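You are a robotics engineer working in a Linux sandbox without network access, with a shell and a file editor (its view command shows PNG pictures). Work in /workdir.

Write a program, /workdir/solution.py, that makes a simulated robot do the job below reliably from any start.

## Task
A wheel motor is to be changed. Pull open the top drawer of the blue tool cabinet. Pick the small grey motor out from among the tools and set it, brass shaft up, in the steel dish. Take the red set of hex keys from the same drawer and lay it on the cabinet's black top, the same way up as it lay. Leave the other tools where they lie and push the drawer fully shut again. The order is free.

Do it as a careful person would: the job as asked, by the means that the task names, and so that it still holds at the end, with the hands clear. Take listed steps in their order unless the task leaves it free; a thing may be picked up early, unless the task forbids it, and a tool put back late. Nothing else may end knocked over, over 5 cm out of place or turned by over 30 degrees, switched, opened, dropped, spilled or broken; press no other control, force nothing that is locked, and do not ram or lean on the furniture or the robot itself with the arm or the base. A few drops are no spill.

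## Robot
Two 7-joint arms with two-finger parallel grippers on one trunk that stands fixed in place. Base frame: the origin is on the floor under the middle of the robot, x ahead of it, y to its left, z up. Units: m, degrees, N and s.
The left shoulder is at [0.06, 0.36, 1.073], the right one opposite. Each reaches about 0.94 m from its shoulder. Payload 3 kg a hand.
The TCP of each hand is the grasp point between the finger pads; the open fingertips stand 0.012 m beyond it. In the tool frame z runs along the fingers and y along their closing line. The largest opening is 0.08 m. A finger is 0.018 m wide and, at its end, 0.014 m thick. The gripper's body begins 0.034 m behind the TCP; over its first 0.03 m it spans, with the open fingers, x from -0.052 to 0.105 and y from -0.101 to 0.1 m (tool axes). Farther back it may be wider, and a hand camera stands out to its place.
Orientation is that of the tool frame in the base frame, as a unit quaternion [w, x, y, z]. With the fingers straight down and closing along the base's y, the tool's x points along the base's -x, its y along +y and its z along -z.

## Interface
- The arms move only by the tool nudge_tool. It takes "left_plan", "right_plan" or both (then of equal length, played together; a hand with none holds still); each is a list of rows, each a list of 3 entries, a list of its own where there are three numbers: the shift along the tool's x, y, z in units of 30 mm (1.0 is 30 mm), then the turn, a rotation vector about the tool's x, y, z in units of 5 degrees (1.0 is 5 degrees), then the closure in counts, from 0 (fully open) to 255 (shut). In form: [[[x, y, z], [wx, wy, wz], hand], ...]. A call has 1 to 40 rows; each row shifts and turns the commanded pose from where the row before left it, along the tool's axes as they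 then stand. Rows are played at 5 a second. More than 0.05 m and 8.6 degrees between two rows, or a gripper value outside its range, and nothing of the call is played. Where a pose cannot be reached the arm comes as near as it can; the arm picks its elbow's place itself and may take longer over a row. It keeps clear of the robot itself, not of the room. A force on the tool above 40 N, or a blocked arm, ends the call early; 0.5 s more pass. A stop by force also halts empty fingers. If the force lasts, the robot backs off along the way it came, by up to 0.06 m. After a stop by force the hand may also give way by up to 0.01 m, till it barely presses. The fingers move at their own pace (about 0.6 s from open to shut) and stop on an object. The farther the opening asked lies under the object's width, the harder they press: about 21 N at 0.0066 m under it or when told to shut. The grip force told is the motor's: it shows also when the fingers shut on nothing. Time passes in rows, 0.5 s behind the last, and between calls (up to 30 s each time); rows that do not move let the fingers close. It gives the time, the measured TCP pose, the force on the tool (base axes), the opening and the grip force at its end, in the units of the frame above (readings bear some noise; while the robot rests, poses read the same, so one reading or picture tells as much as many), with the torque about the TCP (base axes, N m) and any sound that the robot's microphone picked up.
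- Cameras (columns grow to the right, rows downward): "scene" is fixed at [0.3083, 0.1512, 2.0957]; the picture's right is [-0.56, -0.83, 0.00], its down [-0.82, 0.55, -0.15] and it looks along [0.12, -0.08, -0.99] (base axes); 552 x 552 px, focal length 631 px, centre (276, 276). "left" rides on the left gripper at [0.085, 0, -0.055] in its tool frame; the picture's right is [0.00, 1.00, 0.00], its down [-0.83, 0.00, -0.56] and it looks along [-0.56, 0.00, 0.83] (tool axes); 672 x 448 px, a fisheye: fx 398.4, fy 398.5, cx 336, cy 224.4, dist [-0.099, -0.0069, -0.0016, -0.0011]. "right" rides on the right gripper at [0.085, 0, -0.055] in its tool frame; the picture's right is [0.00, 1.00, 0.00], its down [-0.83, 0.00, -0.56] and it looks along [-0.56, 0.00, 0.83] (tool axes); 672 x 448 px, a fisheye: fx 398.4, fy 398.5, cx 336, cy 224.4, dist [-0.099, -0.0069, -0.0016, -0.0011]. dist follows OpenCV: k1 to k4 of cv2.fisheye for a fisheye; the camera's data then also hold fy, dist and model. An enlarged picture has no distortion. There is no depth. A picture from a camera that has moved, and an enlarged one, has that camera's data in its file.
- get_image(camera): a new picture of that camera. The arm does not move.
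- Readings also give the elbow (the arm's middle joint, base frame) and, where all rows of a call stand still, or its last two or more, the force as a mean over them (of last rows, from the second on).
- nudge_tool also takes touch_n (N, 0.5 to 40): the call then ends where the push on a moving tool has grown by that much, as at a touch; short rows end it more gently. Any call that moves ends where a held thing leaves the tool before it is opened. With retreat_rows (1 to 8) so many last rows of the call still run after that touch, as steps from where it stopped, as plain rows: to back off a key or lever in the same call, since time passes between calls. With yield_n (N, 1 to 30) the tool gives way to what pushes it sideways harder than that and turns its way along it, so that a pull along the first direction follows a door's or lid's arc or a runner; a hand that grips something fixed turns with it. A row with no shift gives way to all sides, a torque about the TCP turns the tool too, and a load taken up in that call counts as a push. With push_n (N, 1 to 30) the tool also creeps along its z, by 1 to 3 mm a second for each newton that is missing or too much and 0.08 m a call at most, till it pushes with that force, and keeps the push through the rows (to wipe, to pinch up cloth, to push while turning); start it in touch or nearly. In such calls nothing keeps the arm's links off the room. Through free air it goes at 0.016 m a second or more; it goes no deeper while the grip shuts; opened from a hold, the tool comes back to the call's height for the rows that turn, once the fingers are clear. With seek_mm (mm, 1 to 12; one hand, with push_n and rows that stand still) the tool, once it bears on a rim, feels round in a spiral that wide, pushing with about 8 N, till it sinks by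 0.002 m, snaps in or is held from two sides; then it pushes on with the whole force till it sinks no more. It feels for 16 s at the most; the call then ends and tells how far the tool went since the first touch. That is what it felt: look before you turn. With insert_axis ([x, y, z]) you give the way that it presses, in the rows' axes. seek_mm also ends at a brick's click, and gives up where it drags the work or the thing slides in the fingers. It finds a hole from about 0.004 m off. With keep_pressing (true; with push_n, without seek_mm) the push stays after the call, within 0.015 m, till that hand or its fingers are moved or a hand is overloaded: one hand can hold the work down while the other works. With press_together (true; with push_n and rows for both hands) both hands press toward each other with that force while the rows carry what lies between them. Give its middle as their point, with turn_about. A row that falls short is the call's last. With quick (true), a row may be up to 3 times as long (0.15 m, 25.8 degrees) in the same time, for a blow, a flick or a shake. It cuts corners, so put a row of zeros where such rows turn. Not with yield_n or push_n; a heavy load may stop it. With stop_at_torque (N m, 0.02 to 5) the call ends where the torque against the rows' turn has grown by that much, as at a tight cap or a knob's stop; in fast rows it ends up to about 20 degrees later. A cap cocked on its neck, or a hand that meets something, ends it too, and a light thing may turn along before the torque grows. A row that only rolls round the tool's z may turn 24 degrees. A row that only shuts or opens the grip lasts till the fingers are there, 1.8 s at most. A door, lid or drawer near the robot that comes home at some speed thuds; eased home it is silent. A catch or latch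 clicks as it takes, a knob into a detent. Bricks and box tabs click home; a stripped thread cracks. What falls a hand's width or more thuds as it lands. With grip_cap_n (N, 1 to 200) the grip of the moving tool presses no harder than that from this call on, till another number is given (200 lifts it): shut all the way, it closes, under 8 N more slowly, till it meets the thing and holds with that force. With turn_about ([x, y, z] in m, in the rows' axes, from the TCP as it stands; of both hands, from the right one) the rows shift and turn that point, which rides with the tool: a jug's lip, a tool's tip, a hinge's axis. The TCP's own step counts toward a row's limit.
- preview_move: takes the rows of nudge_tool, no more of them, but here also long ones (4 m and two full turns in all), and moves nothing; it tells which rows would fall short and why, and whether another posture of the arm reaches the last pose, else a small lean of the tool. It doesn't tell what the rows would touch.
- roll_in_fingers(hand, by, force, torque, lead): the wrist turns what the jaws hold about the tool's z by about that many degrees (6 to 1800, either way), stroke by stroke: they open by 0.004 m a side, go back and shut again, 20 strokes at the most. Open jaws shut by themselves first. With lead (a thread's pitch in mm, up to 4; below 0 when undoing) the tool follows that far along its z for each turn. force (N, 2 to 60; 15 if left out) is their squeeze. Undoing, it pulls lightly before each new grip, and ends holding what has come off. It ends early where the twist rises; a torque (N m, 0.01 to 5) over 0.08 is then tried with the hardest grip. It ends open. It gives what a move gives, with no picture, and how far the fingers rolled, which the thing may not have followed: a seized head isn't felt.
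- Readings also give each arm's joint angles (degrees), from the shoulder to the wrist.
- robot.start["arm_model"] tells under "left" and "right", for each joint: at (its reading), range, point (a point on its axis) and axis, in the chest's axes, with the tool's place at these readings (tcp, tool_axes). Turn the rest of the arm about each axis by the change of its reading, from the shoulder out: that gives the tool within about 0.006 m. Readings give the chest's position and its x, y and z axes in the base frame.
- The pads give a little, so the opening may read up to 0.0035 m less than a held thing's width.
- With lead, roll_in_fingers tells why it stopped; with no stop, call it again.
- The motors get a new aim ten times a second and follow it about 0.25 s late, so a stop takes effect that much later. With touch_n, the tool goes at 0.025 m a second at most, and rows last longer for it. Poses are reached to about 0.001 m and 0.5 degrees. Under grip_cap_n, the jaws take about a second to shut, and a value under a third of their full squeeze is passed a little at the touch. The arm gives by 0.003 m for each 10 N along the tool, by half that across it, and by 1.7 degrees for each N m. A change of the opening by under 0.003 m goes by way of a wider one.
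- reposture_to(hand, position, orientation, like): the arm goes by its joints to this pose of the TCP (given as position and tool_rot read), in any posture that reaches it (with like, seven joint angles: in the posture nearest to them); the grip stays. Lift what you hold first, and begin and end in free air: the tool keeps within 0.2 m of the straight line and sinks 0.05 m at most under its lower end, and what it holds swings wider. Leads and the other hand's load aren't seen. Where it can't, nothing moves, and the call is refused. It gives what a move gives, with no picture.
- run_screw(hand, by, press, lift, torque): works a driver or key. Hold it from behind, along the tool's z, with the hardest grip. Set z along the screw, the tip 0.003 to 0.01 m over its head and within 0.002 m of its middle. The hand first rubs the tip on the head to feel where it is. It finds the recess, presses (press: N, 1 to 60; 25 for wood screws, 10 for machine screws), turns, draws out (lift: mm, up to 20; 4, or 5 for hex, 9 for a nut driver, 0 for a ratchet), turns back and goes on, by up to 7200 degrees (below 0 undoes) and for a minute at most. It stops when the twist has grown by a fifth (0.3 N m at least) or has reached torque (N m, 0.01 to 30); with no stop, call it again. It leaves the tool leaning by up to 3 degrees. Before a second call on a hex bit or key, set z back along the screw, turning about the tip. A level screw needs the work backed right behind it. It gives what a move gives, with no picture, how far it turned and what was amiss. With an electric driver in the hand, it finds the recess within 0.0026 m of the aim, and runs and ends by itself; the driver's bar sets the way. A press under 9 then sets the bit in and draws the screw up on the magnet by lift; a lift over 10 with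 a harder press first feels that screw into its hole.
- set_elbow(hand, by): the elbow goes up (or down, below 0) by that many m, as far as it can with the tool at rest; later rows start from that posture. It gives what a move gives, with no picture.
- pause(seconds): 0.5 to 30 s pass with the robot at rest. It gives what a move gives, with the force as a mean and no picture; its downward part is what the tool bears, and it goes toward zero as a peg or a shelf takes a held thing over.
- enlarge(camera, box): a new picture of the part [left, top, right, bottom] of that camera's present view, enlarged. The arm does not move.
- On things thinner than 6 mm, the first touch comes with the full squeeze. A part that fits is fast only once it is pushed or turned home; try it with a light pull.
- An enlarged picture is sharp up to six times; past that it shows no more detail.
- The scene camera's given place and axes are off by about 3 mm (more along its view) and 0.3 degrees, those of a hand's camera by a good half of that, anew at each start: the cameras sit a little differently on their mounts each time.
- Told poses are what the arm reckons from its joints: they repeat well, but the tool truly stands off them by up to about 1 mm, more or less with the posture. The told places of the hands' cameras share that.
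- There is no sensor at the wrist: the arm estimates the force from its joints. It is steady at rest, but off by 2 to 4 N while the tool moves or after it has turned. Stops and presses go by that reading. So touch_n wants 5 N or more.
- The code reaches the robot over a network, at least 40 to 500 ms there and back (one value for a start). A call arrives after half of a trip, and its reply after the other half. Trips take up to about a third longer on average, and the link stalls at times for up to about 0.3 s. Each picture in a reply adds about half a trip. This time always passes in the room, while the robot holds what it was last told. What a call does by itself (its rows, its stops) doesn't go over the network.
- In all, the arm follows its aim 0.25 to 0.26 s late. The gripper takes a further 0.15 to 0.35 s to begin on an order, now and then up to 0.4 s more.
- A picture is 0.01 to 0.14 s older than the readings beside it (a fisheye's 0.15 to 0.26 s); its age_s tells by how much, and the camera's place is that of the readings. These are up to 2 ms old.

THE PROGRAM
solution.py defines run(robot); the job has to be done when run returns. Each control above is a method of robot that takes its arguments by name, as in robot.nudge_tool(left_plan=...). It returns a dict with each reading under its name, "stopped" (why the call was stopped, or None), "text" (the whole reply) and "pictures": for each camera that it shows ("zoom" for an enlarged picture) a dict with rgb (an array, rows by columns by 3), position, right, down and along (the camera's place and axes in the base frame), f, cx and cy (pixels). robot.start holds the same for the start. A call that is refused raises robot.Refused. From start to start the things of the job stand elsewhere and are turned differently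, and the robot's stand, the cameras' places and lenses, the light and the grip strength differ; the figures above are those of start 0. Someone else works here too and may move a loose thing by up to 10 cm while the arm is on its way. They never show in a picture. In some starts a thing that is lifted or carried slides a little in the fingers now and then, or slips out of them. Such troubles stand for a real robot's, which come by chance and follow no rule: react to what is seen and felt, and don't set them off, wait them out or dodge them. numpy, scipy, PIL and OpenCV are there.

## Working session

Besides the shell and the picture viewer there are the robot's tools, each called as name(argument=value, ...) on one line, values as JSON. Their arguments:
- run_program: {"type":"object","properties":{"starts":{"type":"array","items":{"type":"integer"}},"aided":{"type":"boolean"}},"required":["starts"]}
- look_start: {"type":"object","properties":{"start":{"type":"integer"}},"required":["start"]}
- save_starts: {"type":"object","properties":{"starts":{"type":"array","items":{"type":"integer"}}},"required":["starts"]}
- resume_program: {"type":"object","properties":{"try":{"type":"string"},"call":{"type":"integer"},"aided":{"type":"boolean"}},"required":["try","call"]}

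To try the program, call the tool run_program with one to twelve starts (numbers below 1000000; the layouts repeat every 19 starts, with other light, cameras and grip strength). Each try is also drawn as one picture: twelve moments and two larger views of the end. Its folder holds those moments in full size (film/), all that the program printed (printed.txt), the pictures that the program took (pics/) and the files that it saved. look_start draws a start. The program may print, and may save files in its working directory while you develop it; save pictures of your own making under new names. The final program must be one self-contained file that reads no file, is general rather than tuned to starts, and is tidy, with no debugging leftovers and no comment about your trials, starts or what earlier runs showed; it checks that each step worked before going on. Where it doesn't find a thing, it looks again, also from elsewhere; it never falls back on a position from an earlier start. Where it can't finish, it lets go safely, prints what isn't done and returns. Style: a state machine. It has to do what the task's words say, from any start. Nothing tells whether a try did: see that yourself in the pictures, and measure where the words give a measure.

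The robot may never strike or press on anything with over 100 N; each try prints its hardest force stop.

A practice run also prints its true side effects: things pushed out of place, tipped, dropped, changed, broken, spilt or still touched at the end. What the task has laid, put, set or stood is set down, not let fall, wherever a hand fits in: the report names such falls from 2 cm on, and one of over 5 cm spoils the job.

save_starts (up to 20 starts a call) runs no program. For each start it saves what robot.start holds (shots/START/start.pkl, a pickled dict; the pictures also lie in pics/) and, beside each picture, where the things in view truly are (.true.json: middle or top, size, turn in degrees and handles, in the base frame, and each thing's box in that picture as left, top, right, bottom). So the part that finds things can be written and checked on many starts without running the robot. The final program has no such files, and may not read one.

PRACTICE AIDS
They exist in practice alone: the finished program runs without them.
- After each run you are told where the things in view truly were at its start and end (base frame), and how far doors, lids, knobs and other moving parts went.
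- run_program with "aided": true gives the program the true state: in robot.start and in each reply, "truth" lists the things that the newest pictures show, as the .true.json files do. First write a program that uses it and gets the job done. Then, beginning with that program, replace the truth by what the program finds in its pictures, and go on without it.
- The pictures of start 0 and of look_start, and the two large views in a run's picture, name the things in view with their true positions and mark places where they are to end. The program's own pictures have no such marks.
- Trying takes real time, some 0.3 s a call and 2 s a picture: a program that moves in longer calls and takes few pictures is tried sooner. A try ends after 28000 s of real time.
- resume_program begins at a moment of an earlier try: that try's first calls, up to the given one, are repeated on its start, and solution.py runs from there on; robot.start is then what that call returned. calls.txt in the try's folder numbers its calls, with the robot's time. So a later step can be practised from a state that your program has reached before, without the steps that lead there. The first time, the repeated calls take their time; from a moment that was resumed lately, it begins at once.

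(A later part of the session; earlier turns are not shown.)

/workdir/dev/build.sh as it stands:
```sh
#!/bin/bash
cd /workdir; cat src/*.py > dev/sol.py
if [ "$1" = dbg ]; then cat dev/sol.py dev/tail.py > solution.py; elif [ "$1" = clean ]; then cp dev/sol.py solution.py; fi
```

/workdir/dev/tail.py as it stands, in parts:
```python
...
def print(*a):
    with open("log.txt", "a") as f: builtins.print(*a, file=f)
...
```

```bash
cd /workdir && cat src/d_*.py src/e_*.py src/f_*.py
```

```text
# ---------------------------------------------------------------- the cabinet

@dataclass
class Area:
    """A level rectangle in the cabinet's frame on which things lie."""
    cabinet: np.ndarray
    us: tuple
    half_width: float
    z: float
    dish: np.ndarray = None

    def grid(self, z, cell):
        us, vs = np.arange(*self.us, cell), np.arange(-self.half_width, self.half_width, cell)
        return carry(self.cabinet, np.stack(np.broadcast_arrays(us[:, None], vs[None], z), -1))

    def inset(self, points):
        """How far inside the edges points lie."""
        u, v, _ = np.moveaxis(carry(np.linalg.inv(self.cabinet), points), -1, 0)
        return np.minimum(np.minimum(u - self.us[0], self.us[1] - u), self.half_width - abs(v))

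    def support(self, point):
        in_dish = self.dish is not None and np.linalg.norm(point[:2] - self.dish[:2]) < DISH_RADIUS
        return DISH_FLOOR_Z if in_dish else self.z


def guess_cabinet(view):
    """A rough frame of the cabinet: the dark rectangle in a blue border."""
    cell, best = 0.005, (-np.inf, None)
    rows, columns = round((MAT_U[1] - MAT_U[0]) / cell), round(2 * MAT_V / cell)
    inside = np.pad(np.ones((rows, columns), np.float32), 3)
    for yaw in range(-24, 25, 3):
        area = Area(pose([0, 0, 0], turn("z", yaw)), (0.25, 1.45), 0.9, MAT_Z)
        grid = area.grid(RIM_Z, cell)
        rgb, seen = view.sample(grid)
        blue = view.paints(grid)[0]["blue"].astype(np.float32)
        dark = ((rgb.mean(-1) < 1.6 * view.black) * seen * (1 - blue)).astype(np.float32)
        score = (cv2.matchTemplate(dark, inside / inside.sum(), cv2.TM_CCORR)
                 + cv2.matchTemplate(blue, (1 - inside) / (1 - inside).sum(), cv2.TM_CCORR))
        row, column, value = next(peaks(score, 1, 1))
        if value > best[0]:
            corner = grid[row + 3, column + 3] * [1, 1, 0]
            best = value, pose(corner + turn("z", yaw) @ [-MAT_U[0], MAT_V, 0], turn("z", yaw))
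    return best[1]


def find_cabinet(view):
    """The cabinet's frame, from the edges between its black top and blue rim; None if unsure."""
    frame = guess_cabinet(view)
    across = np.arange(-0.016, 0.016, 0.0005)
    for _ in range(2):
        eye = carry(np.linalg.inv(frame), view.origin)
        marks = []
        for axis, level, outward in ((0, MAT_U[0], -1), (0, MAT_U[1], 1), (1, -MAT_V, -1), (1, MAT_V, 1)):
            low, high = MAT_U if axis else (-MAT_V, MAT_V)
            grid = np.zeros((50, len(across), 3))
            grid[..., axis] = level + outward * across
            grid[..., 1 - axis] = np.linspace(low + 0.02, high - 0.02, 50)[:, None]
            grid[..., 2] = RIM_Z if (eye[axis] - level) * outward > 0 else MAT_Z
            rgb, seen = view.sample(carry(frame, grid))
            blueness = rgb[..., 2] - rgb[..., 0]
            for line, values in zip(grid[seen.all(1)], blueness[seen.all(1)]):
                base = np.median(values[:10])
                if base < 4 and values.max() > max(base + 12, 6):
                    marks.append((line[np.argmax(values > (base + values.max()) / 2)], axis, level))
        if len(marks) < 40:
            return None
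        points, axes, levels = (np.array(column) for column in zip(*marks))
        weights = np.where(levels == MAT_U[1], 0.3, 1.0)

        def misfit(change):
            local = (points - [change[0], change[1], 0]) @ turn("z", change[2])
            return (local[np.arange(len(axes)), axes] - levels) * weights

        fit = least_squares(misfit, np.zeros(3), loss="soft_l1", f_scale=0.001, x_scale=[1, 1, 200])
        frame = frame @ pose([fit.x[0], fit.x[1], 0], turn("z", fit.x[2]))
    agree = abs(fit.fun) < 0.004
    return frame if (agree & (levels == MAT_U[0])).sum() >= 25 and (agree & (axes == 1)).sum() >= 15 else None


class Relief:
    """What stands in and on the cabinet, as footprints by height."""
    CELL, CORNER, SHAPE = 0.0015, np.array([-0.54, -0.51]), (740, 680)

    def __init__(self, cabinet, travel):
        self.to_local = np.linalg.inv(cabinet)
        self.masks, self.distances = {}, {}
        blocks = [(TRAY_Z, (-travel, CASE_U[0]), (-CASE_V, CASE_V)),
                  (WALL_Z, (PANEL_U[0] - travel, TRAY_U - travel), (-TRAY_V, TRAY_V)),
                  (PANEL_Z, (-travel, PANEL_U[1] - travel), (-CASE_V, CASE_V)),
                  (MAT_Z, CASE_U, (-CASE_V, CASE_V)),
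                  (RIM_Z, (CASE_U[0], MAT_U[0]), (-CASE_V, CASE_V))]
        for side in (-1, 1):
            blocks += [(WALL_Z, (PANEL_U[0] - travel, CASE_U[0]), (side * TRAY_V, side * (TRAY_V + 0.02))),
                       (RIM_Z, CASE_U, (side * MAT_V, side * CASE_V))]
        for z, us, vs in blocks:
            self.add(z, carry(cabinet, box(us, vs, (z,))))

    def cells(self, points):
        return (carry(self.to_local, points)[..., :2] - self.CORNER) / self.CELL

    def index(self, points):
        cells = np.clip(np.round(self.cells(points)).astype(int), 0, np.array(self.SHAPE) - 1)
        return cells[..., 0] * self.SHAPE[1] + cells[..., 1]

    def add(self, z, points):
        """Add the convex footprint of some points, standing up to height z."""
        mask = self.masks.setdefault(round(z, 3), np.zeros(self.SHAPE, np.uint8))
        outline = cv2.convexHull(np.round(self.cells(points)[:, ::-1] * 16).astype(np.int32))
        cv2.fillConvexPoly(mask, outline, 1, shift=4)
        self.distances.pop(round(z, 3), None)

    def add_dish(self, frame):
        rings = [carry(frame, drum(DISH_RADIUS - inset, (0.0,), sides=24)) for inset in (0.011, 0.005, 0.0)]
        self.add(DISH_FLOOR_Z, rings[0])
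        for index in range(24):
            for z, band in (((DISH_FLOOR_Z + DISH_RIM_Z) / 2, rings[:2]), (DISH_RIM_Z, rings[1:])):
                self.add(z, np.vstack([ring[[index - 1, index]] for ring in band]))

    def add_shape(self, shape, frame):
        points = carry(frame, shape.corners)
        top = points[:, 2].max()
        for drop, below in ((0.0, 0.009), (0.007, 0.018), (0.016, 1.0)):
            self.add(top - drop, points[points[:, 2] > top - below])

    def hides(self, eye, points, above):
        """Which points are hidden from the eye by something higher than `above`."""
        hidden = np.zeros(points.shape[:-1], bool)
        for z, mask in self.masks.items():
            if above < z < eye[2]:
                share = (eye[2] - z) / np.maximum(eye[2] - points[..., 2:], 1e-3)
                hidden |= mask.ravel()[self.index(eye + (points - eye) * share)] > 0
        return hidden

    def clearance(self, points, above=0.0, up_to=np.inf, limit=0.05):
        """Least distance of each set of points from all that has its top between these heights."""
        index, heights = self.index(points), points[..., 2].astype(np.float32)
        least, lowest = np.full(points.shape[:-2], limit), max(above, heights.min() - limit)
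        for z, mask in self.masks.items():
            if not lowest < z <= up_to:
                continue
            if z not in self.distances:
                outside, inside = (cv2.distanceTransform(m, cv2.DIST_L2, 5) for m in (1 - mask, mask))
                self.distances[z] = (outside - inside).ravel() * np.float32(self.CELL)
            beside, over = self.distances[z][index], heights - np.float32(z)
            apart = np.where((beside > 0) & (over > 0), np.hypot(beside, over), np.maximum(beside, over))
            least = np.minimum(least, apart.min(-1))
        return least


def painted(views, grid, paints):
    """Where on a grid all the views that have it in sight show one of these paints."""
    shown, denied = np.zeros((2,) + grid.shape[:2], bool)
    for view in views:
        found, seen = view.paints(grid)
        mask = np.max([found[paint] for paint in paints], 0) > 0.5
        shown |= mask
        denied |= seen & (cv2.dilate(mask.astype(np.uint8), np.ones((3, 3), np.uint8)) == 0)
    return (shown & ~denied).astype(np.uint8)


def blobs(mask, grid, least_width, bridge=1):
    """The grid points of each blob that is so many cells wide, after bridging gaps along v."""
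    mask = cv2.morphologyEx(mask, cv2.MORPH_OPEN, np.ones((least_width, least_width), np.uint8))
    mask = cv2.morphologyEx(mask, cv2.MORPH_CLOSE, np.ones((1, bridge), np.uint8))
    count, labels = cv2.connectedComponents(mask)
    return [grid[labels == label] for label in range(1, count)]


class Scene:
    """What is known of the cabinet and the things in and on it."""

    def __init__(self, cabinet):
        self.cabinet = cabinet
        self.travel = 0.0   # of the top drawer
        self.poses = {}     # by shape, of the things whose place is known
        self.others = []    # (height, footprint) of everything else
        self.ways_up = {MOTOR: UP}  # each part's own direction that is to point up in the end

    @property
    def tray(self):
        return Area(self.cabinet, (TRAY_U - self.travel, CASE_U[0] + 0.02), TRAY_V, TRAY_Z)

    @property
    def top(self):
        dish = self.poses.get(DISH)
        return Area(self.cabinet, MAT_U, MAT_V, MAT_Z, None if dish is None else dish[:3, 3])

    def local(self, points):
        return carry(np.linalg.inv(self.cabinet), points)

    def relief(self, without=None):
        relief = Relief(self.cabinet, self.travel)
        for z, footprint in self.others:
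            relief.add(z, footprint)
        for shape, frame in self.poses.items():
            if shape is DISH:
                relief.add_dish(frame)
            elif shape is not without:
                relief.add_shape(shape, frame)
        return relief

    def survey(self, top_views, tray_views):
        """Forget where things were and find them in these pictures; tell whether that left no doubt."""
        self.poses, self.others = {}, []
        bare = self.relief()
        sure = self.sight_dish(top_views)
        self.sight_pliers(tray_views, bare)
        tray_views = self.blank(tray_views, PLIERS)
        for shape in (KEYS, MOTOR, TAPE):
            sightings = [find(shape, tray_views, self.tray, bare),
                         find(shape, top_views, self.top) if shape is not TAPE else None]
            best = max(filter(None, sightings), key=lambda sighting: sighting.merit, default=None)
            if best is not None:
                self.poses[shape] = best.pose
                top_views, tray_views = (self.blank(views, shape) for views in (top_views, tray_views))
            if shape is not TAPE and (best is None or best.quality < SURE or tilt(best.pose) > 15):
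                sure = False
        self.map_others(self.blank(top_views, DISH), tray_views)
        return sure

    def sight_dish(self, views):
        """Note where the dish is, if these pictures show it."""
        frame = find_dish(views, Area(self.cabinet, (0.0, CASE_U[1] + 0.03), CASE_V + 0.03, MAT_Z))
        if frame is not None:
            self.poses[DISH] = frame
        return frame is not None

    def sight_pliers(self, views, relief):
        """Note where the pliers lie, so that their two red handles are not taken for the key set."""
        pliers = find(PLIERS, views, self.tray, relief)
        if pliers and pliers.quality > SURE:
            spot = pliers.pose[:3, 3]
            patches = patches_round(KEYS, views, spot, relief)
            if all(fit_lying(KEYS, patches, spot, TRAY_Z, rest).merit < pliers.merit for rest in KEYS.rests):
                self.poses[PLIERS] = pliers.pose

    def blank(self, views, shape):
        if shape not in self.poses:
            return views
        return [view.without(carry(self.poses[shape], shape.corners)) for view in views]

    def map_others(self, top_views, tray_views):
        margin = 6  # cells along the edges, where rims and walls show
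        grid = self.top.grid(MAT_Z + 0.01, 0.003)[margin:-margin, margin:-margin]
        self.others += [(BINDER_Z, blob) for blob in blobs(painted(top_views, grid, ["blue"]), grid, 10)]
        self.others += [(ODDMENTS_Z, blob) for blob in blobs(
            painted(top_views, grid, ["steel", "red", "green"]), grid, 4)]
        if tray_views:
            grid = self.tray.grid(TRAY_Z + 0.018, 0.003)[margin:-margin, margin:-margin]
            handles = blobs(painted(tray_views, grid, ["red", "yellow"]), grid, 3, bridge=25)
            metal = blobs(painted(tray_views, grid, ["white"]), grid, 2, bridge=5)
            self.others += [(TOOLS_Z, blob) for blob in handles + metal]

    def resight(self, shape, view, distance, angle):
        """The thing's pose by a new picture (the known one if out of sight); None if it has moved by more."""
        frame = self.poses[shape]
        patches = patches_round(shape, [view], frame[:3, 3], self.relief(without=shape))
        if judge(shape, patches, frame).area < 2 * GLIMPSE:
            return frame
        twins = np.array([frame, frame @ pose([0, 0, 0], turn("z", 180))])  # from afar, its ends look alike
        sighting = max((settle_level(shape, patches, twin) for twin in twins), key=lambda one: one.merit)
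        stayed = sighting.quality > PLAUSIBLE and near(twins, sighting.pose, distance, angle).any()
        return sighting.pose if stayed else None

    def way_up(self, part):
        """The part's own direction that points up now."""
        return self.poses[part][2, :3]

    def is_tipped(self, part):
        return part in self.ways_up and part.regrasps(self.way_up(part), self.ways_up[part]) > 0

    def is_placed(self, part):
        """Whether the motor stands in the dish, or the key set lies on the top, the right way up."""
        frame = self.poses.get(part)
        if frame is None or self.is_tipped(part) or frame[2, 3] < MAT_Z:
            return False
        in_dish = self.top.support(frame[:3, 3]) == DISH_FLOOR_Z
        return in_dish if part is MOTOR else not in_dish and self.top.inset(carry(frame, part.corners)).min() > 0


# ---------------------------------------------------------------- the arms

BRISK, STEADY, GENTLE, CREEP = 0.040, 0.028, 0.006, 0.0025  # m a row
STRETCHED = 33                                              # the elbow's least bend


class Arm:
    """One arm: its kinematics, its readings and its moves."""

    def __init__(self, robot, readings, side):
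        self.robot, self.readings, self.side = robot, readings, side
        model = readings["arm_model"][side]
        chest = pose(readings["chest position"], np.transpose(readings["chest axes"]))
        self.model_joints = np.array(model["at"])
        self.model_tool = chest @ pose(model["tcp"], np.transpose(model["tool_axes"]))
        self.pivots = carry(chest, model["point"])
        self.axes = np.array([chest[:3, :3] @ unit(axis) for axis in model["axis"]])
        self.middle, self.half_range = np.mean(model["range"], 1), np.ptp(model["range"], axis=1) / 2
        self.shoulder = self.pivots[1]
        self.outward = np.sign(self.shoulder[1])
        self.gains = colour_gains(readings["pictures"][side])
        self.aim, self.closure = self.pose, 0   # as last commanded

    @property
    def pose(self):
        w, x, y, z = self.readings[f"{self.side}_tool_rot"]
        return pose(self.readings[f"{self.side}_position"], Rotation.from_quat([x, y, z, w]).as_matrix())

    @property
    def joints(self):
        return np.array(self.readings[f"{self.side}_joint angles"])

    @property
    def opening(self):
        return self.readings[f"{self.side}_opening"]

    def forward(self, joints):
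        """Tool poses, joint pivots and joint axes for a stack of postures."""
        frame, pivots, axes = pose(np.zeros((len(joints), 3))), [], []
        for pivot, axis, angles in zip(self.pivots, self.axes, (joints - self.model_joints).T):
            pivots.append(carry(frame, [pivot])[:, 0])
            axes.append(frame[:, :3, :3] @ axis)
            spin = turn_by(angles[:, None] * axis)
            frame = frame @ pose(pivot - spin @ pivot, spin)
        return frame @ self.model_tool, np.stack(pivots, 1), np.stack(axes, 1)

    def solve(self, goals):
        """Elbow-up postures for a stack of poses, and the strain of each (infinite if out of reach)."""
        joints = np.tile([0.0, 10.0, 0.0, 100.0, 0.0, 70.0, 0.0], (len(goals), 1))
        joints[:, 0] = bearing(goals[:, :3, 3] - self.shoulder) * self.axes[0, 2]
        freedom = np.array([1, 1, 0.1, 1, 1, 1, 1])
        for attempt in range(16):
            tool, pivots, axes = self.forward(joints)
            twist = Rotation.from_matrix(goals[:, :3, :3] @ tool[:, :3, :3].transpose(0, 2, 1)).as_rotvec()
            if attempt == 0:
                joints[:, 6] += np.degrees((twist * axes[:, 6]).sum(1))
                continue
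            error = np.hstack([goals[:, :3, 3] - tool[:, :3, 3], 0.3 * twist])
            effect = np.dstack([np.cross(axes, tool[:, None, :3, 3] - pivots), 0.3 * axes]) * freedom[:, None]
            damped = effect.transpose(0, 2, 1) @ effect + 1e-4 * np.eye(6)
            change = np.degrees((effect @ np.linalg.solve(damped, error[..., None]))[..., 0]) * freedom
            joints += change * 20 / np.maximum(abs(change).max(1, keepdims=True), 20)
        joints = self.middle + wrapped(joints - self.middle)
        margin = (self.half_range - abs(joints - self.middle)).min(1)
        elbow, forearm, wrist = joints[:, 3], abs(joints[:, 4]), joints[:, 5]
        strain = ramp(margin, 35, 8) + 1.5 * ramp(elbow, 55, STRETCHED) + ramp(forearm, 40, 80) + ramp(wrist, 30, 10)
        reached = (np.linalg.norm(error, axis=1) < 0.001) & (margin > 8) & (elbow > STRETCHED) & (wrist > 5)
        return joints, np.where(reached, strain, np.inf)

    def path(self, start, goal, step, at_least=1):
        """Poses along a straight line, turning the way round that suits the last joint."""
        change = goal[:3, :3] @ start[:3, :3].T
        lean = swing(change.T @ UP, UP)
        yaw = bearing((change @ turn_by(-lean))[:, 0])
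        if max(start[2, 2], goal[2, 2]) < -0.5 and abs(yaw) > 20:
            before, after = self.solve(np.array([start, goal]))[0]
            by_joints = (after - before)[[0, 6]] @ np.sign(self.axes[[0, 6], 2])
            yaw = by_joints + wrapped(yaw - by_joints)
        shift = goal[:3, 3] - start[:3, 3]
        angle_step = min(8.0, 300 * step)
        rows = max(np.linalg.norm(shift) / step, np.hypot(yaw, np.linalg.norm(lean)) / angle_step, at_least)
        count = int(np.ceil(rows - 0.05))
        return [pose(start[:3, 3] + share * shift, turn("z", share * yaw) @ turn_by(share * lean) @ start[:3, :3])
                for share in np.arange(1, count + 1) / count]

    def follow(self, goals, step, **options):
        """Go through these poses in straight lines; tell why that was stopped, or None."""
        poses = [self.aim]
        for goal in goals:
            poses += self.path(poses[-1], goal, step)
        changes = np.linalg.inv(poses[:-1]) @ poses[1:]
        spins = Rotation.from_matrix(changes[:, :3, :3]).as_rotvec(degrees=True)
        rows = [[(change[:3, 3] / 0.03).tolist(), (spin / 5).tolist(), self.closure]
                for change, spin in zip(changes, spins)]
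        for batch in np.array_split(range(len(rows)), (len(rows) + 39) // 40):
            self.readings.update(self.robot.nudge_tool(**{f"{self.side}_plan": [rows[n] for n in batch]}, **options))
            if self.readings["stopped"]:
                self.aim = self.pose
                return self.readings["stopped"]
        self.aim = poses[-1]
        return None

    def rest(self):
        """Let the arm and the fingers come to a standstill."""
        self.readings.update(self.robot.pause(seconds=0.5))
        self.aim = self.pose

    def move(self, *goals, step=BRISK):
        """Go through free air."""
        stopped = self.follow(goals, step)
        if not stopped and not near(self.pose, goals[-1], 0.008, 4):
            self.rest()
            self.untwist(tolerance=8)
            stopped = self.follow(self.detour(goals[-1]), step)
        if stopped or not near(self.pose, goals[-1], 0.008, 4):
            self.rest()
            raise Trouble(f"the {self.side} hand did not get there ({stopped or 'out of reach'})")

    def detour(self, goal):
        """Poses for a second try; a stretched arm first turns its hand nearer to the shoulder."""
        if self.joints[3] > STRETCHED:
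            return [goal]
        over = at_height(goal, max(goal[2, 3], self.aim[2, 3], CLEAR_Z))
        nearer = at_height(shifted(self.aim, 0.12 * self.inward(self.aim[:3, 3])), over[2, 3])
        return [at_height(self.aim, over[2, 3]), nearer, pose(nearer[:3, 3], goal[:3, :3]), over, goal]

    def inward(self, point):
        """The level direction from a point toward the shoulder."""
        return unit((self.shoulder - point) * [1, 1, 0])

    def feel(self, goal, force=6.0, step=CREEP):
        """Go toward a pose until something is touched; tell whether it was."""
        return bool(self.follow([goal], step, touch_n=force))

    def grip(self, opening):
        self.closure = int(round(255 * (1 - min(opening / FULL_OPENING, 1.0))))
        self.follow([self.aim], CREEP)

    def untwist(self, tolerance=25):
        """Bring the elbow back up if it has wandered, provided the hand is high in the air."""
        joints, strain = (result[0] for result in self.solve(self.aim[None]))
        if self.aim[2, 3] > HIGH_Z - 0.02 and np.isfinite(strain) and abs(joints - self.joints).max() > tolerance:
            x, y, z, w = Rotation.from_matrix(self.aim[:3, :3]).as_quat().tolist()
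            with suppress(self.robot.Refused):
                self.readings.update(self.robot.reposture_to(
                    hand=self.side, position=self.aim[:3, 3].tolist(), orientation=[w, x, y, z], like=joints.tolist()))
            self.rest()

    def within_reach(self, goal):
        """That pose, drawn toward the shoulder as far as comfort asks."""
        draws = np.arange(0, 0.2, 0.02)
        goals = shifted(goal, np.outer(draws, self.inward(goal[:3, 3])))
        return goals[np.argmin(self.solve(goals)[1] + 10 * draws)]

    def look(self, *held):
        """A picture from this hand's camera, less what its fingers and their load hide."""
        self.rest()
        picture = self.robot.get_image(camera=self.side)["pictures"][self.side]
        fingers = [box(*ranges) for ranges in finger_boxes(self.opening)]
        return View(picture, self.gains, [carry(self.pose, body) for body in (*fingers, *held)])
```

```bash
cd /workdir && cat src/g_*.py
```

```text
# ---------------------------------------------------------------- choosing grasps and places

DETOUR = 6.0  # cost of setting a part down on the way, to take it again


@dataclass
class Grasp:
    """A way to take a part."""
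    arm: Arm
    tool: np.ndarray
    cost: float
    hold: np.ndarray    # the part's pose in the tool frame
    width: float        # of the part between the fingers
    opening: float      # of the fingers to get round it


@dataclass
class Place:
    """A way to set a held part down."""
    tool: np.ndarray
    hover: np.ndarray   # the tool over it, at carrying height
    cost: float
    final: bool = True  # whether the part is then where it should be


def crowding(relief, tools, points, floor=0.0):
    """Cost of tool poses for how near these points come to things above a floor.

    It is infinite where they run into anything tall; low things may be brushed at a price."""
    costs, split = [], max(floor + 0.015, TOOLS_Z)
    for first in range(0, len(tools), 250):
        placed = carry(tools[first:first + 250], points)
        tall, low = relief.clearance(placed, split), relief.clearance(placed, floor + 0.002, split)
        costs.append(np.where(tall > 0.002, 4 * ramp(tall, 0.010, 0.002) ** 2, np.inf) + 8 * ramp(low, 0.006, -0.010))
    return np.concatenate(costs)


def grasp_poses(part, frame, axis, point, side, skew, pitch):
    """Variants of one way to take the part, with their costs."""
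    offsets, rises, rolls = box((-1.7, -1, -0.5, 0, 0.5, 1, 1.7), (0.004, 0.008, 0.012, 0.015), (-8, -4, 0, 4, 8)).T
    closing = turn("z", skew) @ (side * frame[:3, axis])
    across = unit(np.cross(UP, closing))
    level = np.column_stack([across, closing, np.cross(across, closing)])
    spread = carry(frame, part.corners) - carry(frame, point)
    play, lift = 0.6 * (np.ptp(spread @ across) / 2 - 0.014), max(spread[:, 2].max() - 0.035, 0.0)
    tools = pose(carry(frame, point) + np.outer(offsets * play, across) + np.outer(lift + rises, UP),
                 level @ turn("x", rolls[:, None]) @ turn("y", pitch))
    costs = (0.8 * offsets ** 2 + 8 * (abs(offsets) > 1) + 1.2 * ramp(rises, 0.004, 0.015) ** 2
             + 0.2 * abs(rolls) + (pitch / 35) ** 2 + 0.13 * abs(skew))
    return tools, costs


def grasps(arms, part, frame, relief, skews, pitches, failed):
    """The best variant of each way to take the part, for each arm that can."""
    floor = carry(frame, part.corners)[:, 2].min()
    low, high = part.corners.min(0) - 0.004, part.corners.max(0) + 0.004
    slack = 0.008 if floor > RIM_Z else 0.015  # there is little room in the dish
    ways = []
    for (rank, (axis, width, point)), side, skew, pitch in product(enumerate(part.grips), (1, -1), skews, pitches):
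        if abs(frame[2, axis]) > 0.4:
            continue
        opening = min((width + 0.018 * abs(np.sin(np.radians(skew)))) / np.cos(np.radians(skew)) + slack, FULL_OPENING)
        fingers = finger_points(opening, width)
        tools, costs = grasp_poses(part, frame, axis, point, side, skew, pitch)
        hand = carry(np.linalg.inv(frame) @ tools, HAND)
        costs += 0.5 * rank + crowding(relief, tools, HAND) + crowding(relief, tools, fingers, floor)
        costs += sum(3.0 * near(tools, tool, 0.02, 25) for tool in failed)
        costs[((hand > low) & (hand < high)).all(2).any(1)] = np.inf
        costs[carry(tools, np.vstack([fingers, HAND]))[..., 2].min(1) < floor + 0.003] = np.inf
        best = np.argmin(costs)
        if np.isfinite(costs[best]):
            ways.append((tools[best], costs[best], squared(tools[best], frame, axis), width, opening))
    for arm in arms if ways else ():
        tools = np.array([way[0] for way in ways])
        strains = np.maximum(arm.solve(tools)[1], arm.solve(at_height(tools, CLEAR_Z))[1])
        for (tool, cost, *rest), strain in zip(ways, strains):
            if np.isfinite(strain):
                yield Grasp(arm, tool, cost + strain + gap(tool, arm.pose)[1] / 400, *rest)


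def squared(tool, frame, axis):
    """The part's pose in the tool frame once the fingers have turned that axis of it into line."""
    hold = np.linalg.inv(tool) @ frame
    closing = hold[:3, axis] * np.sign(hold[1, axis])
    return pose(hold[:3, 3], turn_by(swing(closing, [0.0, 1.0, 0.0])) @ hold[:3, :3])


def free_spot(arm, scene, relief):
    """A place on the front half of the top, with room all round it and in easy reach; and its cost."""
    spots = replace(scene.top, us=(0.10, 0.22)).grid(MAT_Z, 0.01).reshape(-1, 3)
    room = np.min([relief.clearance(spots[:, None], RIM_Z, limit=0.12), scene.top.inset(spots) + 0.03,
                   relief.clearance(spots[:, None], CLEAR_Z, limit=0.2) - 0.04], 0)
    costs = 25 * (0.12 - room) + ramp(np.linalg.norm(spots - arm.shoulder, axis=1), 0.65, 0.85)
    return spots[np.argmin(costs)], costs.min()


def set_down_at(spots, up, grasp, part, like, scene, relief):
    """The best way to rest a held part that way up on one of these spots (the first is preferred), or None."""
    arm = grasp.arm
    yaws = range(0, 360, 15)
    frames = np.array([part.resting(up, spot[0], spot[1], yaw, scene.top.support(spot))
                       for spot in spots for yaw in yaws])
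    tools = frames @ np.linalg.inv(grasp.hold)
    if carry(tools[0], np.vstack([finger_points(grasp.opening, grasp.width), HAND]))[:, 2].min() < MAT_Z + 0.002:
        return None
    costs = np.repeat(np.arange(len(spots)), len(yaws)) + gap(tools, like)[1] / 150
    costs += np.maximum(arm.solve(tools)[1], arm.solve(shifted(tools, 0.08 * UP))[1])
    costs += 6 * ramp(180 - tilt(tools[0]), 45, 90)
    if part is KEYS:  # fallen along the cabinet's edge, it would leave the hand no room
        costs += ramp(abs(tools[:, :3, 1] @ scene.cabinet[:3, 0]), 0.4, 0.9)
    usable = np.isfinite(costs)
    if not usable.any():
        return None
    tools, costs = tools[usable], costs[usable] + crowding(relief, tools[usable], HAND)
    costs += 3 * ramp(relief.clearance(carry(tools, HAND), CLEAR_Z), 0.035, 0.005)
    best = np.argmin(costs)
    rise = CARRY_Z - carry(tools[best] @ grasp.hold, part.corners)[:, 2].min()
    return Place(tools[best], shifted(tools[best], rise * UP), costs[best]) if np.isfinite(costs[best]) else None


def ways_to_right(part, now, wanted):
    """Ways up in which to set a tipped part down next, with their costs. Left leaning, it settles by itself."""
    back, needed = unit(swing(wanted, now)), part.regrasps(now, wanted)
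    for lean in (0, 15, 30):
        yield turn_by(lean * back) @ wanted, (lean / 18) ** 2
    for rest in part.rests:
        if needed > part.regrasps(rest, wanted) == part.regrasps(now, rest) == 1:
            yield rest, DETOUR
    yield now, needed * DETOUR + 3


def choose_place(grasp, part, like, scene, relief):
    """Where to set a held part down: at its goal, or else on the top for another grasp; None if nowhere."""
    now, tipped = scene.way_up(part), scene.is_tipped(part)
    if part is MOTOR and DISH in scene.poses and not tipped:
        middle = scene.poses[DISH][:3, 3]
        nearer = middle + 0.01 * grasp.arm.inward(middle)
        place = set_down_at([middle, nearer], now, grasp, part, like, scene, relief)
        if place is not None:
            return place
    spot, spot_cost = free_spot(grasp.arm, scene, relief)
    final, places = part is KEYS and not tipped, []
    for up, cost in ways_to_right(part, now, scene.ways_up[part]) if tipped else [(now, 0.0)]:
        place = set_down_at([spot], up, grasp, part, like, scene, relief)
        if place is not None:
            places.append(replace(place, cost=place.cost + spot_cost + cost + DETOUR * (not final), final=final))
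    return min(places, key=lambda one: one.cost, default=None)


def choose_grasp(arms, part, scene, failed):
    """The grasp that is cheapest together with its set-down, or None."""
    relief, tipped = scene.relief(without=part), scene.is_tipped(part)
    pitches = range(-60, 61, 10) if tipped or failed else range(-40, 41, 10)
    best, least = None, np.inf
    for skews in ((0,), (-10, 10), (-20, 20), (-30, 30)):
        if least < 1.0 + 0.13 * skews[-1] + 3 * DETOUR * tipped:
            break
        found = grasps(arms, part, scene.poses[part], relief, skews, pitches, failed)
        for grasp in sorted(found, key=lambda one: one.cost):
            if grasp.cost >= least:
                break
            place = choose_place(grasp, part, grasp.tool, scene, relief)
            if place is not None and grasp.cost + place.cost < least:
                best, least = grasp, grasp.cost + place.cost
    return best


def route(arm, start, goal, scene, relief):
    """Poses for carrying a part to the top, such that it can be taken up again wherever it may fall.

    It goes low and between the other tools, and is turned before it crosses the cabinet's edge."""
    (u0, _, z0), (_, v1, _) = scene.local([start[:3, 3], goal[:3, 3]])
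    turned, beyond = (-0.11, 0.07) if z0 < MAT_Z else (0.10, 0.10)

    def way(lane, u):
        bends = carry(scene.cabinet, box((min(u, turned), turned, beyond), (lane,), (0.0,)))
        corners = np.vstack([start[:2, 3], bends[:, :2], goal[:2, 3]])
        return corners, np.append(0, np.cumsum(np.linalg.norm(np.diff(corners, axis=0), axis=1)))

    def along(corners, lengths, marks, z):
        return np.column_stack([*(np.interp(marks, lengths, values) for values in corners.T), np.full(len(marks), z)])

    def risk(corners, lengths):
        track = along(corners, lengths, np.arange(0, lengths[-1] + 0.005, 0.01), TRAY_Z + 0.01)[:, None]
        tools, tall = (ramp(relief.clearance(track, z, PANEL_Z, 0.1), 0.09, 0.0) for z in (TRAY_Z, TOOLS_Z))
        return (1 + 2 * tools + 4 * tall + 20 * ramp(relief.clearance(track, CLEAR_Z, limit=0.2), 0.15, 0.1)).sum()

    lanes = np.arange(-TRAY_V + 0.04, TRAY_V - 0.03, 0.02)
    for u in (turned, beyond):
        easy = arm.solve(pose(carry(scene.cabinet, box((u,), lanes, (CLEAR_Z,))), goal[:3, :3]))[1] < 1.2
        lanes = np.append(lanes[easy], v1)
    corners, lengths = min((way(lane, u0 + ahead) for lane, ahead in product(lanes, (-0.04, 0.0, 0.04, 0.08))),
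                           key=lambda one: risk(*one))
    turns = arm.path(start, pose(start[:3, 3], goal[:3, :3]), STEADY, at_least=int(lengths[2] / STEADY) + 2)
    spots = along(corners, lengths, np.append(np.linspace(0, lengths[2], len(turns) + 1), lengths[3]), 0.0)
    spots[:, 2] = goal[2, 3] - 0.04 * ramp(scene.local(spots)[:, 0], -0.11, -0.18)
    return [*pose(spots, np.array([start, *turns, goal])[:, :3, :3]), goal]


def way_round(arm, goal, scene, relief):
    """Poses that lead to a goal, drawing back to turn the hand where it lacks room or reach."""
    def room(poses):
        return relief.clearance(carry(np.array(poses), HAND), HIGH_Z).min()

    wanted, stretched = min(room([arm.aim, goal]), 0.02) - 0.002, []
    for back, aside in [(0.0, 0.0), *product((0.04, 0.08, 0.12, 0.16), (0.0, -1.0, 1.0))]:
        offset = scene.cabinet[:3, :3] @ [-back, aside * back, 0.0]
        stops = [arm.aim, shifted(arm.aim, offset), shifted(goal, offset), goal] if back else [arm.aim, goal]
        poses = np.vstack([arm.path(start, end, 0.015) for start, end in zip(stops, stops[1:])])
        if room(poses) >= wanted:
            if np.isfinite(arm.solve(poses)[1]).all():
                return stops[1:]
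            stretched.append(stops[1:])
    if not stretched:
        raise Trouble("something tall is in the way")
    return stretched[0]


def choose_viewpoint(arm, target, like, relief):
    """A pose from which the hand's camera sees a point from near by, as steeply as it can."""
    yaws, slants = box(range(0, 360, 15), (0, 20, 40, 50)).T
    rotations = np.array([hand_rotation(yaw, slant - 22) for yaw, slant in zip(yaws, slants)])
    tools = pose(target - rotations @ (CAMERA + turn("y", -22) @ UP * 0.25), rotations)
    costs = slants / 15 + gap(tools, like)[1] / 100 + arm.solve(tools)[1]
    costs[relief.clearance(carry(tools, HAND)) < 0.04] = np.inf
    if not np.isfinite(costs).any():
        raise Trouble("no viewpoint is within reach")
    return tools[np.argmin(costs)]
```

```bash
cd /workdir && cat src/h_*.py
```

```text
# ---------------------------------------------------------------- the job

# Where the hand goes to look (u, v toward its own side, z, lean): round by round, twice
# over the open drawer and once over the top.
OUTLOOKS = ((((-0.15, -0.04, 1.20, -20), (-0.15, 0.14, 1.20, -20)), (-0.03, 0.06, 1.25, 15)),
            (((-0.08, 0.18, 1.13, 35), (-0.08, -0.08, 1.13, 35)), (0.05, -0.10, 1.20, 30)),
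            (((-0.10, -0.12, 1.13, 0), (-0.10, 0.20, 1.13, 0)), (0.03, 0.20, 1.20, 35)))


class State(Enum):
    FIND_CABINET = auto()
    FEEL_HANDLE = auto()
    OPEN_DRAWER = auto()
    SURVEY = auto()
    CHOOSE = auto()
    INSPECT = auto()
    TAKE = auto()
    CARRY = auto()
    ALIGN = auto()
    SET_DOWN = auto()
    PUT_BACK = auto()
    SHUT_DRAWER = auto()
    RECOVER = auto()
    FINISH = auto()


class Job:
    """Each state is the method of its name; it checks its own work and returns the next state."""

    def __init__(self, robot):
        self.robot = robot
        readings = dict(robot.start)
        self.arms = [Arm(robot, readings, side) for side in ("right", "left")]
        self.arm = self.arms[0]     # the one at work; the other is parked
        self.scene = None
        self.part = self.grasp = self.place = None
        self.gripped = False        # whether the fingers were last shut on the part
        self.laid = set()           # parts that were set down, and did not fall, where they are
        self.failed_grasps = []
        self.failed_state = None
        self.tries = Counter()

    def run(self):
        state = State.FIND_CABINET
        while state is not None:
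            self.tries[state] += 1
            try:
                state = getattr(self, state.name.lower())()
            except (Trouble, self.robot.Refused) as trouble:
                print(f"{state.name}: {trouble}")
                if state is not State.RECOVER:
                    self.failed_state = state
                state = State.RECOVER if self.tries[State.RECOVER] < 25 else State.FINISH

    @property
    def holding(self):
        return self.gripped and self.arm.opening > 0.002

    @property
    def drawer_is_shut(self):
        return self.scene.travel < 0.003

    def is_waiting(self, part):
        """Whether to take the part; one that has slipped into its place is set down anew if it can be had."""
        settled = self.scene.is_placed(part) and (part in self.laid or len(self.failed_grasps) >= 2)
        return part in self.scene.poses and not settled and self.tries[part] < 12

    # ---- shared moves

    def park(self, arm):
        arm.move(pose(arm.shoulder + [0.22, 0.30 * arm.outward, 0.2], hand_rotation(55 * arm.outward, 0)))
        arm.untwist()

    def stand_ready(self, arm):
        """Bring this hand, fingers down, before the robot, and the other out of its way."""
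        if arm is not self.arm:
            self.park(self.arm)
            self.arm = arm
        arm.move(pose([0.45, 0.12 * arm.outward, 1.2], FINGERS_DOWN))
        arm.untwist(tolerance=12)

    def come_down_to(self, goal, height):
        """Go over a pose at that height or more, then down to it."""
        over = at_height(goal, max(goal[2, 3], height))
        self.arm.move(*way_round(self.arm, over, self.scene, self.scene.relief()), goal)

    def withdraw(self):
        """Straight up, back from over the top if need be, and up again."""
        arm = self.arm
        goals = [at_height(arm.aim, max(arm.aim[2, 3], CLEAR_Z))]
        u = self.scene.local(arm.aim[:3, 3])[0]
        goals.append(at_height(shifted(goals[0], -max(u, 0) * self.scene.cabinet[:3, 0]), max(arm.aim[2, 3], HIGH_Z)))
        arm.move(goals[0], arm.within_reach(goals[1]), step=STEADY)
        arm.untwist()

    def overlook(self, u, v, z, lean):
        """Take a picture from high over the cabinet."""
        arm = self.arm
        arm.closure = 0
        arm.move(arm.within_reach(self.scene.cabinet @ pose([u, v * arm.outward, z], hand_rotation(0, lean))))
        return arm.look()

    def at_handle(self, u, z=LIP_Z):
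        """The right hand level before the handle's lip, one finger above the other."""
        v = np.clip(self.scene.local([0.0, HANDLE_LANE_Y, 0.0])[1], -0.2, 0.2)
        return self.scene.cabinet @ pose([u, v, z], turn("y", -85) @ hand_rotation(90, 0))

    def go_before_handle(self, opening):
        self.stand_ready(self.arms[0])
        self.arm.grip(opening)
        u = -self.scene.travel - 0.035
        self.arm.move(self.at_handle(-0.06, HIGH_Z), self.at_handle(u, 1.08))
        self.arm.move(self.at_handle(u), step=STEADY)

    def leave_handle(self):
        u = max(self.scene.local(self.arm.aim[:3, 3])[0] - 0.035, -PULL - 0.035)
        self.arm.move(self.at_handle(u, self.arm.aim[2, 3]), step=GENTLE)
        self.arm.move(self.at_handle(u, 1.08), self.at_handle(-0.06, HIGH_Z))
        self.stand_ready(self.arm)

    def fingertip_u(self):
        """Where the shut fingertips were when they felt a touch; the hand has given way since."""
        return self.scene.local(carry(self.arm.pose, (FINGERTIP + GIVE) * UP))[0]

    def check_hold(self):
        if not self.holding:
            raise Trouble(f"the {self.part.name} is not in the hand")

    def let_go(self):
        arm = self.arm
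        arm.grip(arm.opening + 0.012)
        self.gripped = False
        top = carry(arm.aim @ self.grasp.hold, self.part.corners)[:, 2].max()
        arm.move(at_height(arm.aim, top + 0.035), step=GENTLE)
        self.withdraw()

    # ---- states

    def find_cabinet(self):
        self.park(self.arms[1])
        for x, y in ((0.50, 0.06), (0.40, -0.08), (0.40, 0.18), (0.58, -0.05)):
            self.arm.move(pose([x, y, 1.27], hand_rotation(0, 5)))
            cabinet = find_cabinet(self.arm.look())
            if cabinet is not None:
                self.scene = Scene(cabinet)
                return State.FEEL_HANDLE
        return State.FINISH

    def feel_handle(self):
        """Touch the shut drawer, to know exactly where shut is."""
        self.go_before_handle(0.0)
        if not self.arm.feel(self.at_handle(0.005), force=7, step=0.0015):
            raise Trouble("the handle is not where it was seen")
        self.scene.cabinet = self.scene.cabinet @ pose([self.fingertip_u(), 0, 0])
        self.arm.move(self.at_handle(-0.035), step=GENTLE)
        return State.OPEN_DRAWER

    def open_drawer(self):
        arm = self.arm
        arm.grip(0.06)
        arm.move(self.at_handle(0.003), step=0.012)
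        arm.grip(0.0)
        if abs(arm.opening - LIP_HEIGHT) > 0.006:
            raise Trouble("the fingers did not get the handle")
        start, self.scene.travel = self.fingertip_u(), PULL
        arm.move(self.at_handle(0.003 - PULL), step=0.012)
        if abs(arm.opening - LIP_HEIGHT) > 0.006:
            raise Trouble("the handle slipped from the fingers")
        self.scene.travel = start - self.fingertip_u()
        arm.grip(0.06)
        self.leave_handle()
        return State.SURVEY

    def survey(self):
        """Find everything afresh, from more sides as long as there is any doubt."""
        top_views, tray_views = [], []
        for over_tray, over_top in OUTLOOKS:
            tray_views += [self.overlook(*outlook) for outlook in over_tray if not self.drawer_is_shut]
            top_views.append(self.overlook(*over_top))
            if self.scene.survey(top_views, tray_views):
                break
        return State.CHOOSE

    def choose(self):
        """Go on with the part that is easier to get at, or with the drawer if none is left."""
        options = [(part, choose_grasp(self.arms, part, self.scene, self.failed_grasps))
                   for part in (MOTOR, KEYS) if self.is_waiting(part)]
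        options = [(part, grasp) for part, grasp in options if grasp is not None]
        if options:
            self.part, self.grasp = min(options, key=lambda option: option[1].cost)
            self.tries[self.part] += 1
            return State.INSPECT
        return State.FINISH if self.drawer_is_shut or self.tries[State.SHUT_DRAWER] >= 4 else State.SHUT_DRAWER

    def inspect(self):
        """Look at the part from close by, and settle the grasp by that picture."""
        scene, part = self.scene, self.part
        if self.grasp.arm is not self.arm:
            self.stand_ready(self.grasp.arm)
        viewpoint = choose_viewpoint(self.arm, scene.poses[part][:3, 3], self.grasp.tool, scene.relief())
        self.come_down_to(viewpoint, 1.1)
        frame = scene.resight(part, self.arm.look(), 0.015, 15)
        if frame is None:
            raise Trouble(f"the {part.name} is no longer there")
        scene.poses[part] = frame
        scene.ways_up.setdefault(part, scene.way_up(part))
        grasp = choose_grasp([self.arm], part, scene, self.failed_grasps)
        self.grasp = grasp or self.grasp
        return State.TAKE

    def take(self):
        arm, scene, part, grasp = self.arm, self.scene, self.part, self.grasp
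        self.failed_grasps.append(grasp.tool)
        self.come_down_to(shifted(grasp.tool, 0.075 * UP), 1.02)
        if scene.resight(part, arm.look(), 0.008, 10) is None:
            raise Trouble(f"the {part.name} is no longer there")
        arm.grip(grasp.opening)
        arm.feel(grasp.tool, step=0.004)
        if not near(arm.pose, grasp.tool, min(0.004 * len(self.failed_grasps) ** 2, 0.02), 3):
            raise Trouble(f"something is in the way to the {part.name}")
        self.laid.discard(part)
        arm.grip(0.0)
        for _ in range(4):
            if arm.opening > grasp.width + 0.001:  # held askew: each new grip turns it more into line
                arm.grip(arm.opening + 0.005)
                arm.grip(0.0)
        width = arm.opening
        if not grasp.width / 2 < width < grasp.width + 0.005:
            arm.grip(grasp.opening)
            raise Trouble(f"the fingers did not close on the {part.name}")
        self.gripped = True
        self.failed_grasps.clear()
        self.tries[State.ALIGN] = 0
        arm.move(shifted(arm.aim, 0.02 * UP), step=GENTLE)
        self.check_hold()
        if arm.opening < min(width, grasp.width) - 0.008:
            raise Trouble(f"the {part.name} is barely held")
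        us, _, zs = scene.local(carry(scene.poses[part], part.corners)).T
        overhung = us.max() + 0.015 - CASE_U[0]
        if overhung > 0 and zs.min() < WALL_Z:
            grasp.tool = shifted(grasp.tool, -overhung * scene.cabinet[:3, 0])
            arm.move(shifted(grasp.tool, 0.03 * UP), step=GENTLE)
        return State.CARRY

    def carry(self):
        arm, scene, part = self.arm, self.scene, self.part
        relief = scene.relief(without=part)
        self.place = choose_place(self.grasp, part, arm.aim, scene, relief)
        if self.place is None:
            raise Trouble(f"there is no way to set the {part.name} down")
        arm.move(*route(arm, arm.aim, self.place.hover, scene, relief))
        self.check_hold()
        return State.ALIGN

    def align(self):
        """Over the place, see how the key set sits in the fingers, or where the dish is now."""
        arm, scene, part, grasp = self.arm, self.scene, self.part, self.grasp
        if self.tries[State.ALIGN] > 4:
            raise Trouble(f"the {part.name} cannot be set down there")
        if part is KEYS:
            grasp.hold = fit_held(part, arm.look(), arm.pose, grasp.hold)
        elif self.place.final and not scene.sight_dish([arm.look(carry(grasp.hold, part.corners))]):
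            raise Trouble("the dish is no longer there")
        self.check_hold()
        self.place = choose_place(grasp, part, arm.aim, scene, scene.relief(without=part))
        return State.SET_DOWN if self.place and near(self.place.hover, arm.aim, 0.025, 35) else State.CARRY

    def set_down(self):
        """Lower the part until it touches, and let go only if that is at the right height."""
        arm, tool = self.arm, self.place.tool
        arm.move(self.place.hover, step=STEADY)
        touched = arm.feel(shifted(tool, -0.02 * UP), step=0.0035)
        self.check_hold()
        sunk = 0.016 if arm.opening > self.grasp.width - 0.008 else 0.04  # in the fingers, at the most
        if not touched or arm.pose[2, 3] > tool[2, 3] + sunk:
            arm.move(self.place.hover, step=STEADY)
            return State.ALIGN
        if self.place.final:
            self.laid.add(self.part)
        self.let_go()
        return State.SURVEY

    def put_back(self):
        """Set the held part down where it was taken."""
        arm, tool = self.arm, self.grasp.tool
        if not near(at_height(arm.aim, tool[2, 3]), tool, 0.005, 5):
            clear = at_height(arm.aim, max(arm.aim[2, 3], CLEAR_Z))
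            arm.move(*route(arm, tool, clear, self.scene, self.scene.relief(without=self.part))[::-1])
        arm.feel(shifted(tool, -0.004 * UP), step=0.0035)
        self.let_go()
        return State.SURVEY

    def shut_drawer(self):
        self.go_before_handle(0.0)
        arm = self.arm
        if not arm.feel(self.at_handle(-0.06), force=15, step=0.01):
            arm.feel(self.at_handle(0.0), force=22)
        self.scene.travel = -self.fingertip_u()
        self.leave_handle()
        return State.SURVEY if self.tries[State.SURVEY] else State.FEEL_HANDLE

    def recover(self):
        """Get the hand free and empty, then take the job up again where that makes sense."""
        arm, failed = self.arm, self.failed_state
        if failed is State.FIND_CABINET:
            return State.FIND_CABINET
        if failed in (State.FEEL_HANDLE, State.OPEN_DRAWER, State.SHUT_DRAWER):
            arm.grip(0.06)
            if arm.aim[2, 2] > -0.3:
                self.leave_handle()
            return {State.FEEL_HANDLE: State.FIND_CABINET, State.OPEN_DRAWER: State.SHUT_DRAWER,
                    State.SHUT_DRAWER: State.CHOOSE}[failed]
        arm.rest()
        if self.holding and failed is not State.PUT_BACK:
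            return State.PUT_BACK
        if self.holding:
            arm.feel(at_height(arm.aim, TRAY_Z), step=0.004)
            self.let_go()
        self.gripped = False
        self.withdraw()
        return State.SURVEY

    def finish(self):
        scene = self.scene
        with suppress(Trouble, self.robot.Refused):
            if self.holding:
                self.arm.feel(at_height(self.arm.aim, TRAY_Z), step=0.004)
                self.let_go()
            if self.arm.aim[2, 3] > CLEAR_Z:
                self.park(self.arm)
        if scene is None:
            print("Not done: the cabinet was not found.")
            return
        for done, what in ((scene.is_placed(MOTOR), "the motor does not stand shaft up in the dish"),
                           (scene.is_placed(KEYS), "the hex key set does not lie right way up on the top"),
                           (self.drawer_is_shut, "the drawer is not shut")):
            if not done:
                print(f"Not done: {what}.")
        for part in (MOTOR, KEYS):
            if scene.is_placed(part) and part not in self.laid:
                print(f"Not done: the {part.name} slipped into its place and could not be set down anew.")


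def run(robot):
    Job(robot).run()
```

```bash
cd /workdir && dev/build.sh && python3 - <<'E'
import ast,re,collections
src=open('dev/sol.py').read()
t=ast.parse(src)
names=collections.Counter()
for n in ast.walk(t):
    if isinstance(n,ast.Name) and isinstance(n.ctx,ast.Load): names[n.id]+=1
    if isinstance(n,ast.Attribute) and isinstance(n.ctx,ast.Load): names[n.attr]+=1
defs=[]
for n in ast.walk(t):
    if isinstance(n,(ast.FunctionDef,ast.ClassDef)): defs.append((n.name,n.lineno))
    if isinstance(n,ast.Name) and isinstance(n.ctx,ast.Store): defs.append((n.id,n.lineno))
    if isinstance(n,ast.Attribute) and isinstance(n.ctx,ast.Store): defs.append((n.attr,n.lineno))
    if isinstance(n,(ast.Import,ast.ImportFrom)):
        for a in n.names: defs.append((a.asname or a.name,n.lineno))
    if isinstance(n,ast.arg): defs.append((n.arg,n.lineno))
print([d for d in defs if names[d[0]]==0 and d[0]!='_'])
# per-function unused locals / args
for f in ast.walk(t):
    if isinstance(f,ast.FunctionDef):
        loads={n.id for n in ast.walk(f) if isinstance(n,ast.Name) and isinstance(n.ctx,ast.Load)}
        st={n.id for n in ast.walk(f) if isinstance(n,ast.Name) and isinstance(n.ctx,ast.Store)}|{a.arg for a in f.args.args}
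        un=st-loads-{'_','self'}
        if un: print(f.name,un)
L=src.split('\n')
print(max(map(len,L)))
for i,l in enumerate(L):
    if re.match(r'(def |class |@|# ----)',l) and not L[i-1].startswith('@'):
        k=0
        while L[i-1-k]=='' : k+=1
        if k!=2 and not L[i-1-k].startswith('# ---'): print('blank',i+1,k,l[:50])
    if l.rstrip()!=l: print('trail',i+1)
print(re.findall(r'.*(?:start [0-9]|trial|debug|TODO|earlier).*',src))
E
python3 -m pyflakes dev/sol.py 2>&1 | head; cat dev/b.sh dev/brief.py
```

```text
[('__post_init__', 153), ('__init__', 278), ('__init__', 347), ('__init__', 581), ('__init__', 669), ('__init__', 787), ('__init__', 1199), ('feel_handle', 1318), ('open_drawer', 1327), ('choose', 1353), ('inspect', 1364), ('take', 1380), ('align', 1424), ('set_down', 1437), ('put_back', 1452), ('shut_drawer', 1462), ('recover', 1471), ('finish', 1492)]
119
['        trials = [(size * shift, turn_by(size * spin)) for shift, spin in moves for size in (step, -step)]', '            for shift, spin in trials:', '                trial = judge(shape, patches, pose(best.pose[:3, 3] + shift, spin @ best.pose[:3, :3]))', '                if trial.score > best.score:', '                    best = trial']
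python3.13: No module named pyflakes
#!/bin/bash
cd /workdir; python dev/brief.py "$@" | sed 's/find feel open surv choo//; s/insp take carr alig set_ surv choo/OK/g; s/the \(left\|right\) hand did not get there (stopped in row \([0-9]*\).*held thing.*/slip row \2/' | grep -v 'STOP stopped in row.*held thing' | grep -v 'SLID.*tilt 0 ' | cut -c1-150 | tr '\n' '~' | sed 's/~ \+/ /g' | tr '~' '\n' | head -60
import sys,glob,re
import numpy as np
def key(d): return (d.split('_')[0],int(d.split('start')[1]))
for d in sorted([g for a in sys.argv[1:] for g in glob.glob('/workdir/runs/'+a)],key=key):
    out=[];lasthand=None;n=0;state=''
    for l in open(d+'/log.txt'):
        l=l.strip()
        if l.startswith('#'):
            n=l.split()[0]
            if 'STOP' in l and not re.search(r' T\d',l): out.append('\n   '+l[:30]+l[l.index('STOP'):][:90])
            elif 'STOP' in l and state=='take': out.append('[touch %s]'%n)
            if 'heard' in l and 'shut' not in state: out.append('[%s %s]'%(n,l[l.index('heard')+8:-2]))
        elif l.startswith('=='): state=l[3:];out.append(state[:4])
        elif l.startswith('TRUE'):
            if 'in hand' in l:
                h=np.array(l.split('in hand [')[1][:-1].split(),float)
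                if lasthand is not None and state in('lift','carry','set_down','align') and abs(h-lasthand).max()>=3: out.append('\n   SLID %s %s was %s\n'%(n,l,lasthand))
                lasthand=h
            elif 'shut' not in state and 'open' not in state and not(state in('survey',) and 'take' not in out): out.append('\n   %s %s\n'%(n,l))
        elif re.match('[A-Z_]+:|CRASH|Not done|NOTE',l): out.append('\n   !! %s %s\n'%(n,l[:170]))
        if state=='take': lasthand=None
    print(d.split('/')[-1],' '.join(out).replace('\n \n','\n')[:2200])
```

```bash
cd /workdir && rm -rf dev/src_v2 && cp -r src dev/src_v2 && dev/build.sh dbg && tail -5 solution.py && df -h /workdir | tail -1 && du -sh runs
```

```text
def run(robot):
    try:
        Job(Proxy(robot)).run()
    except Exception:
        print("CRASH", traceback.format_exc()); builtins.print("CRASH")
/dev/vda        252G  7.7G   74G  10% /
6.2G	runs
```

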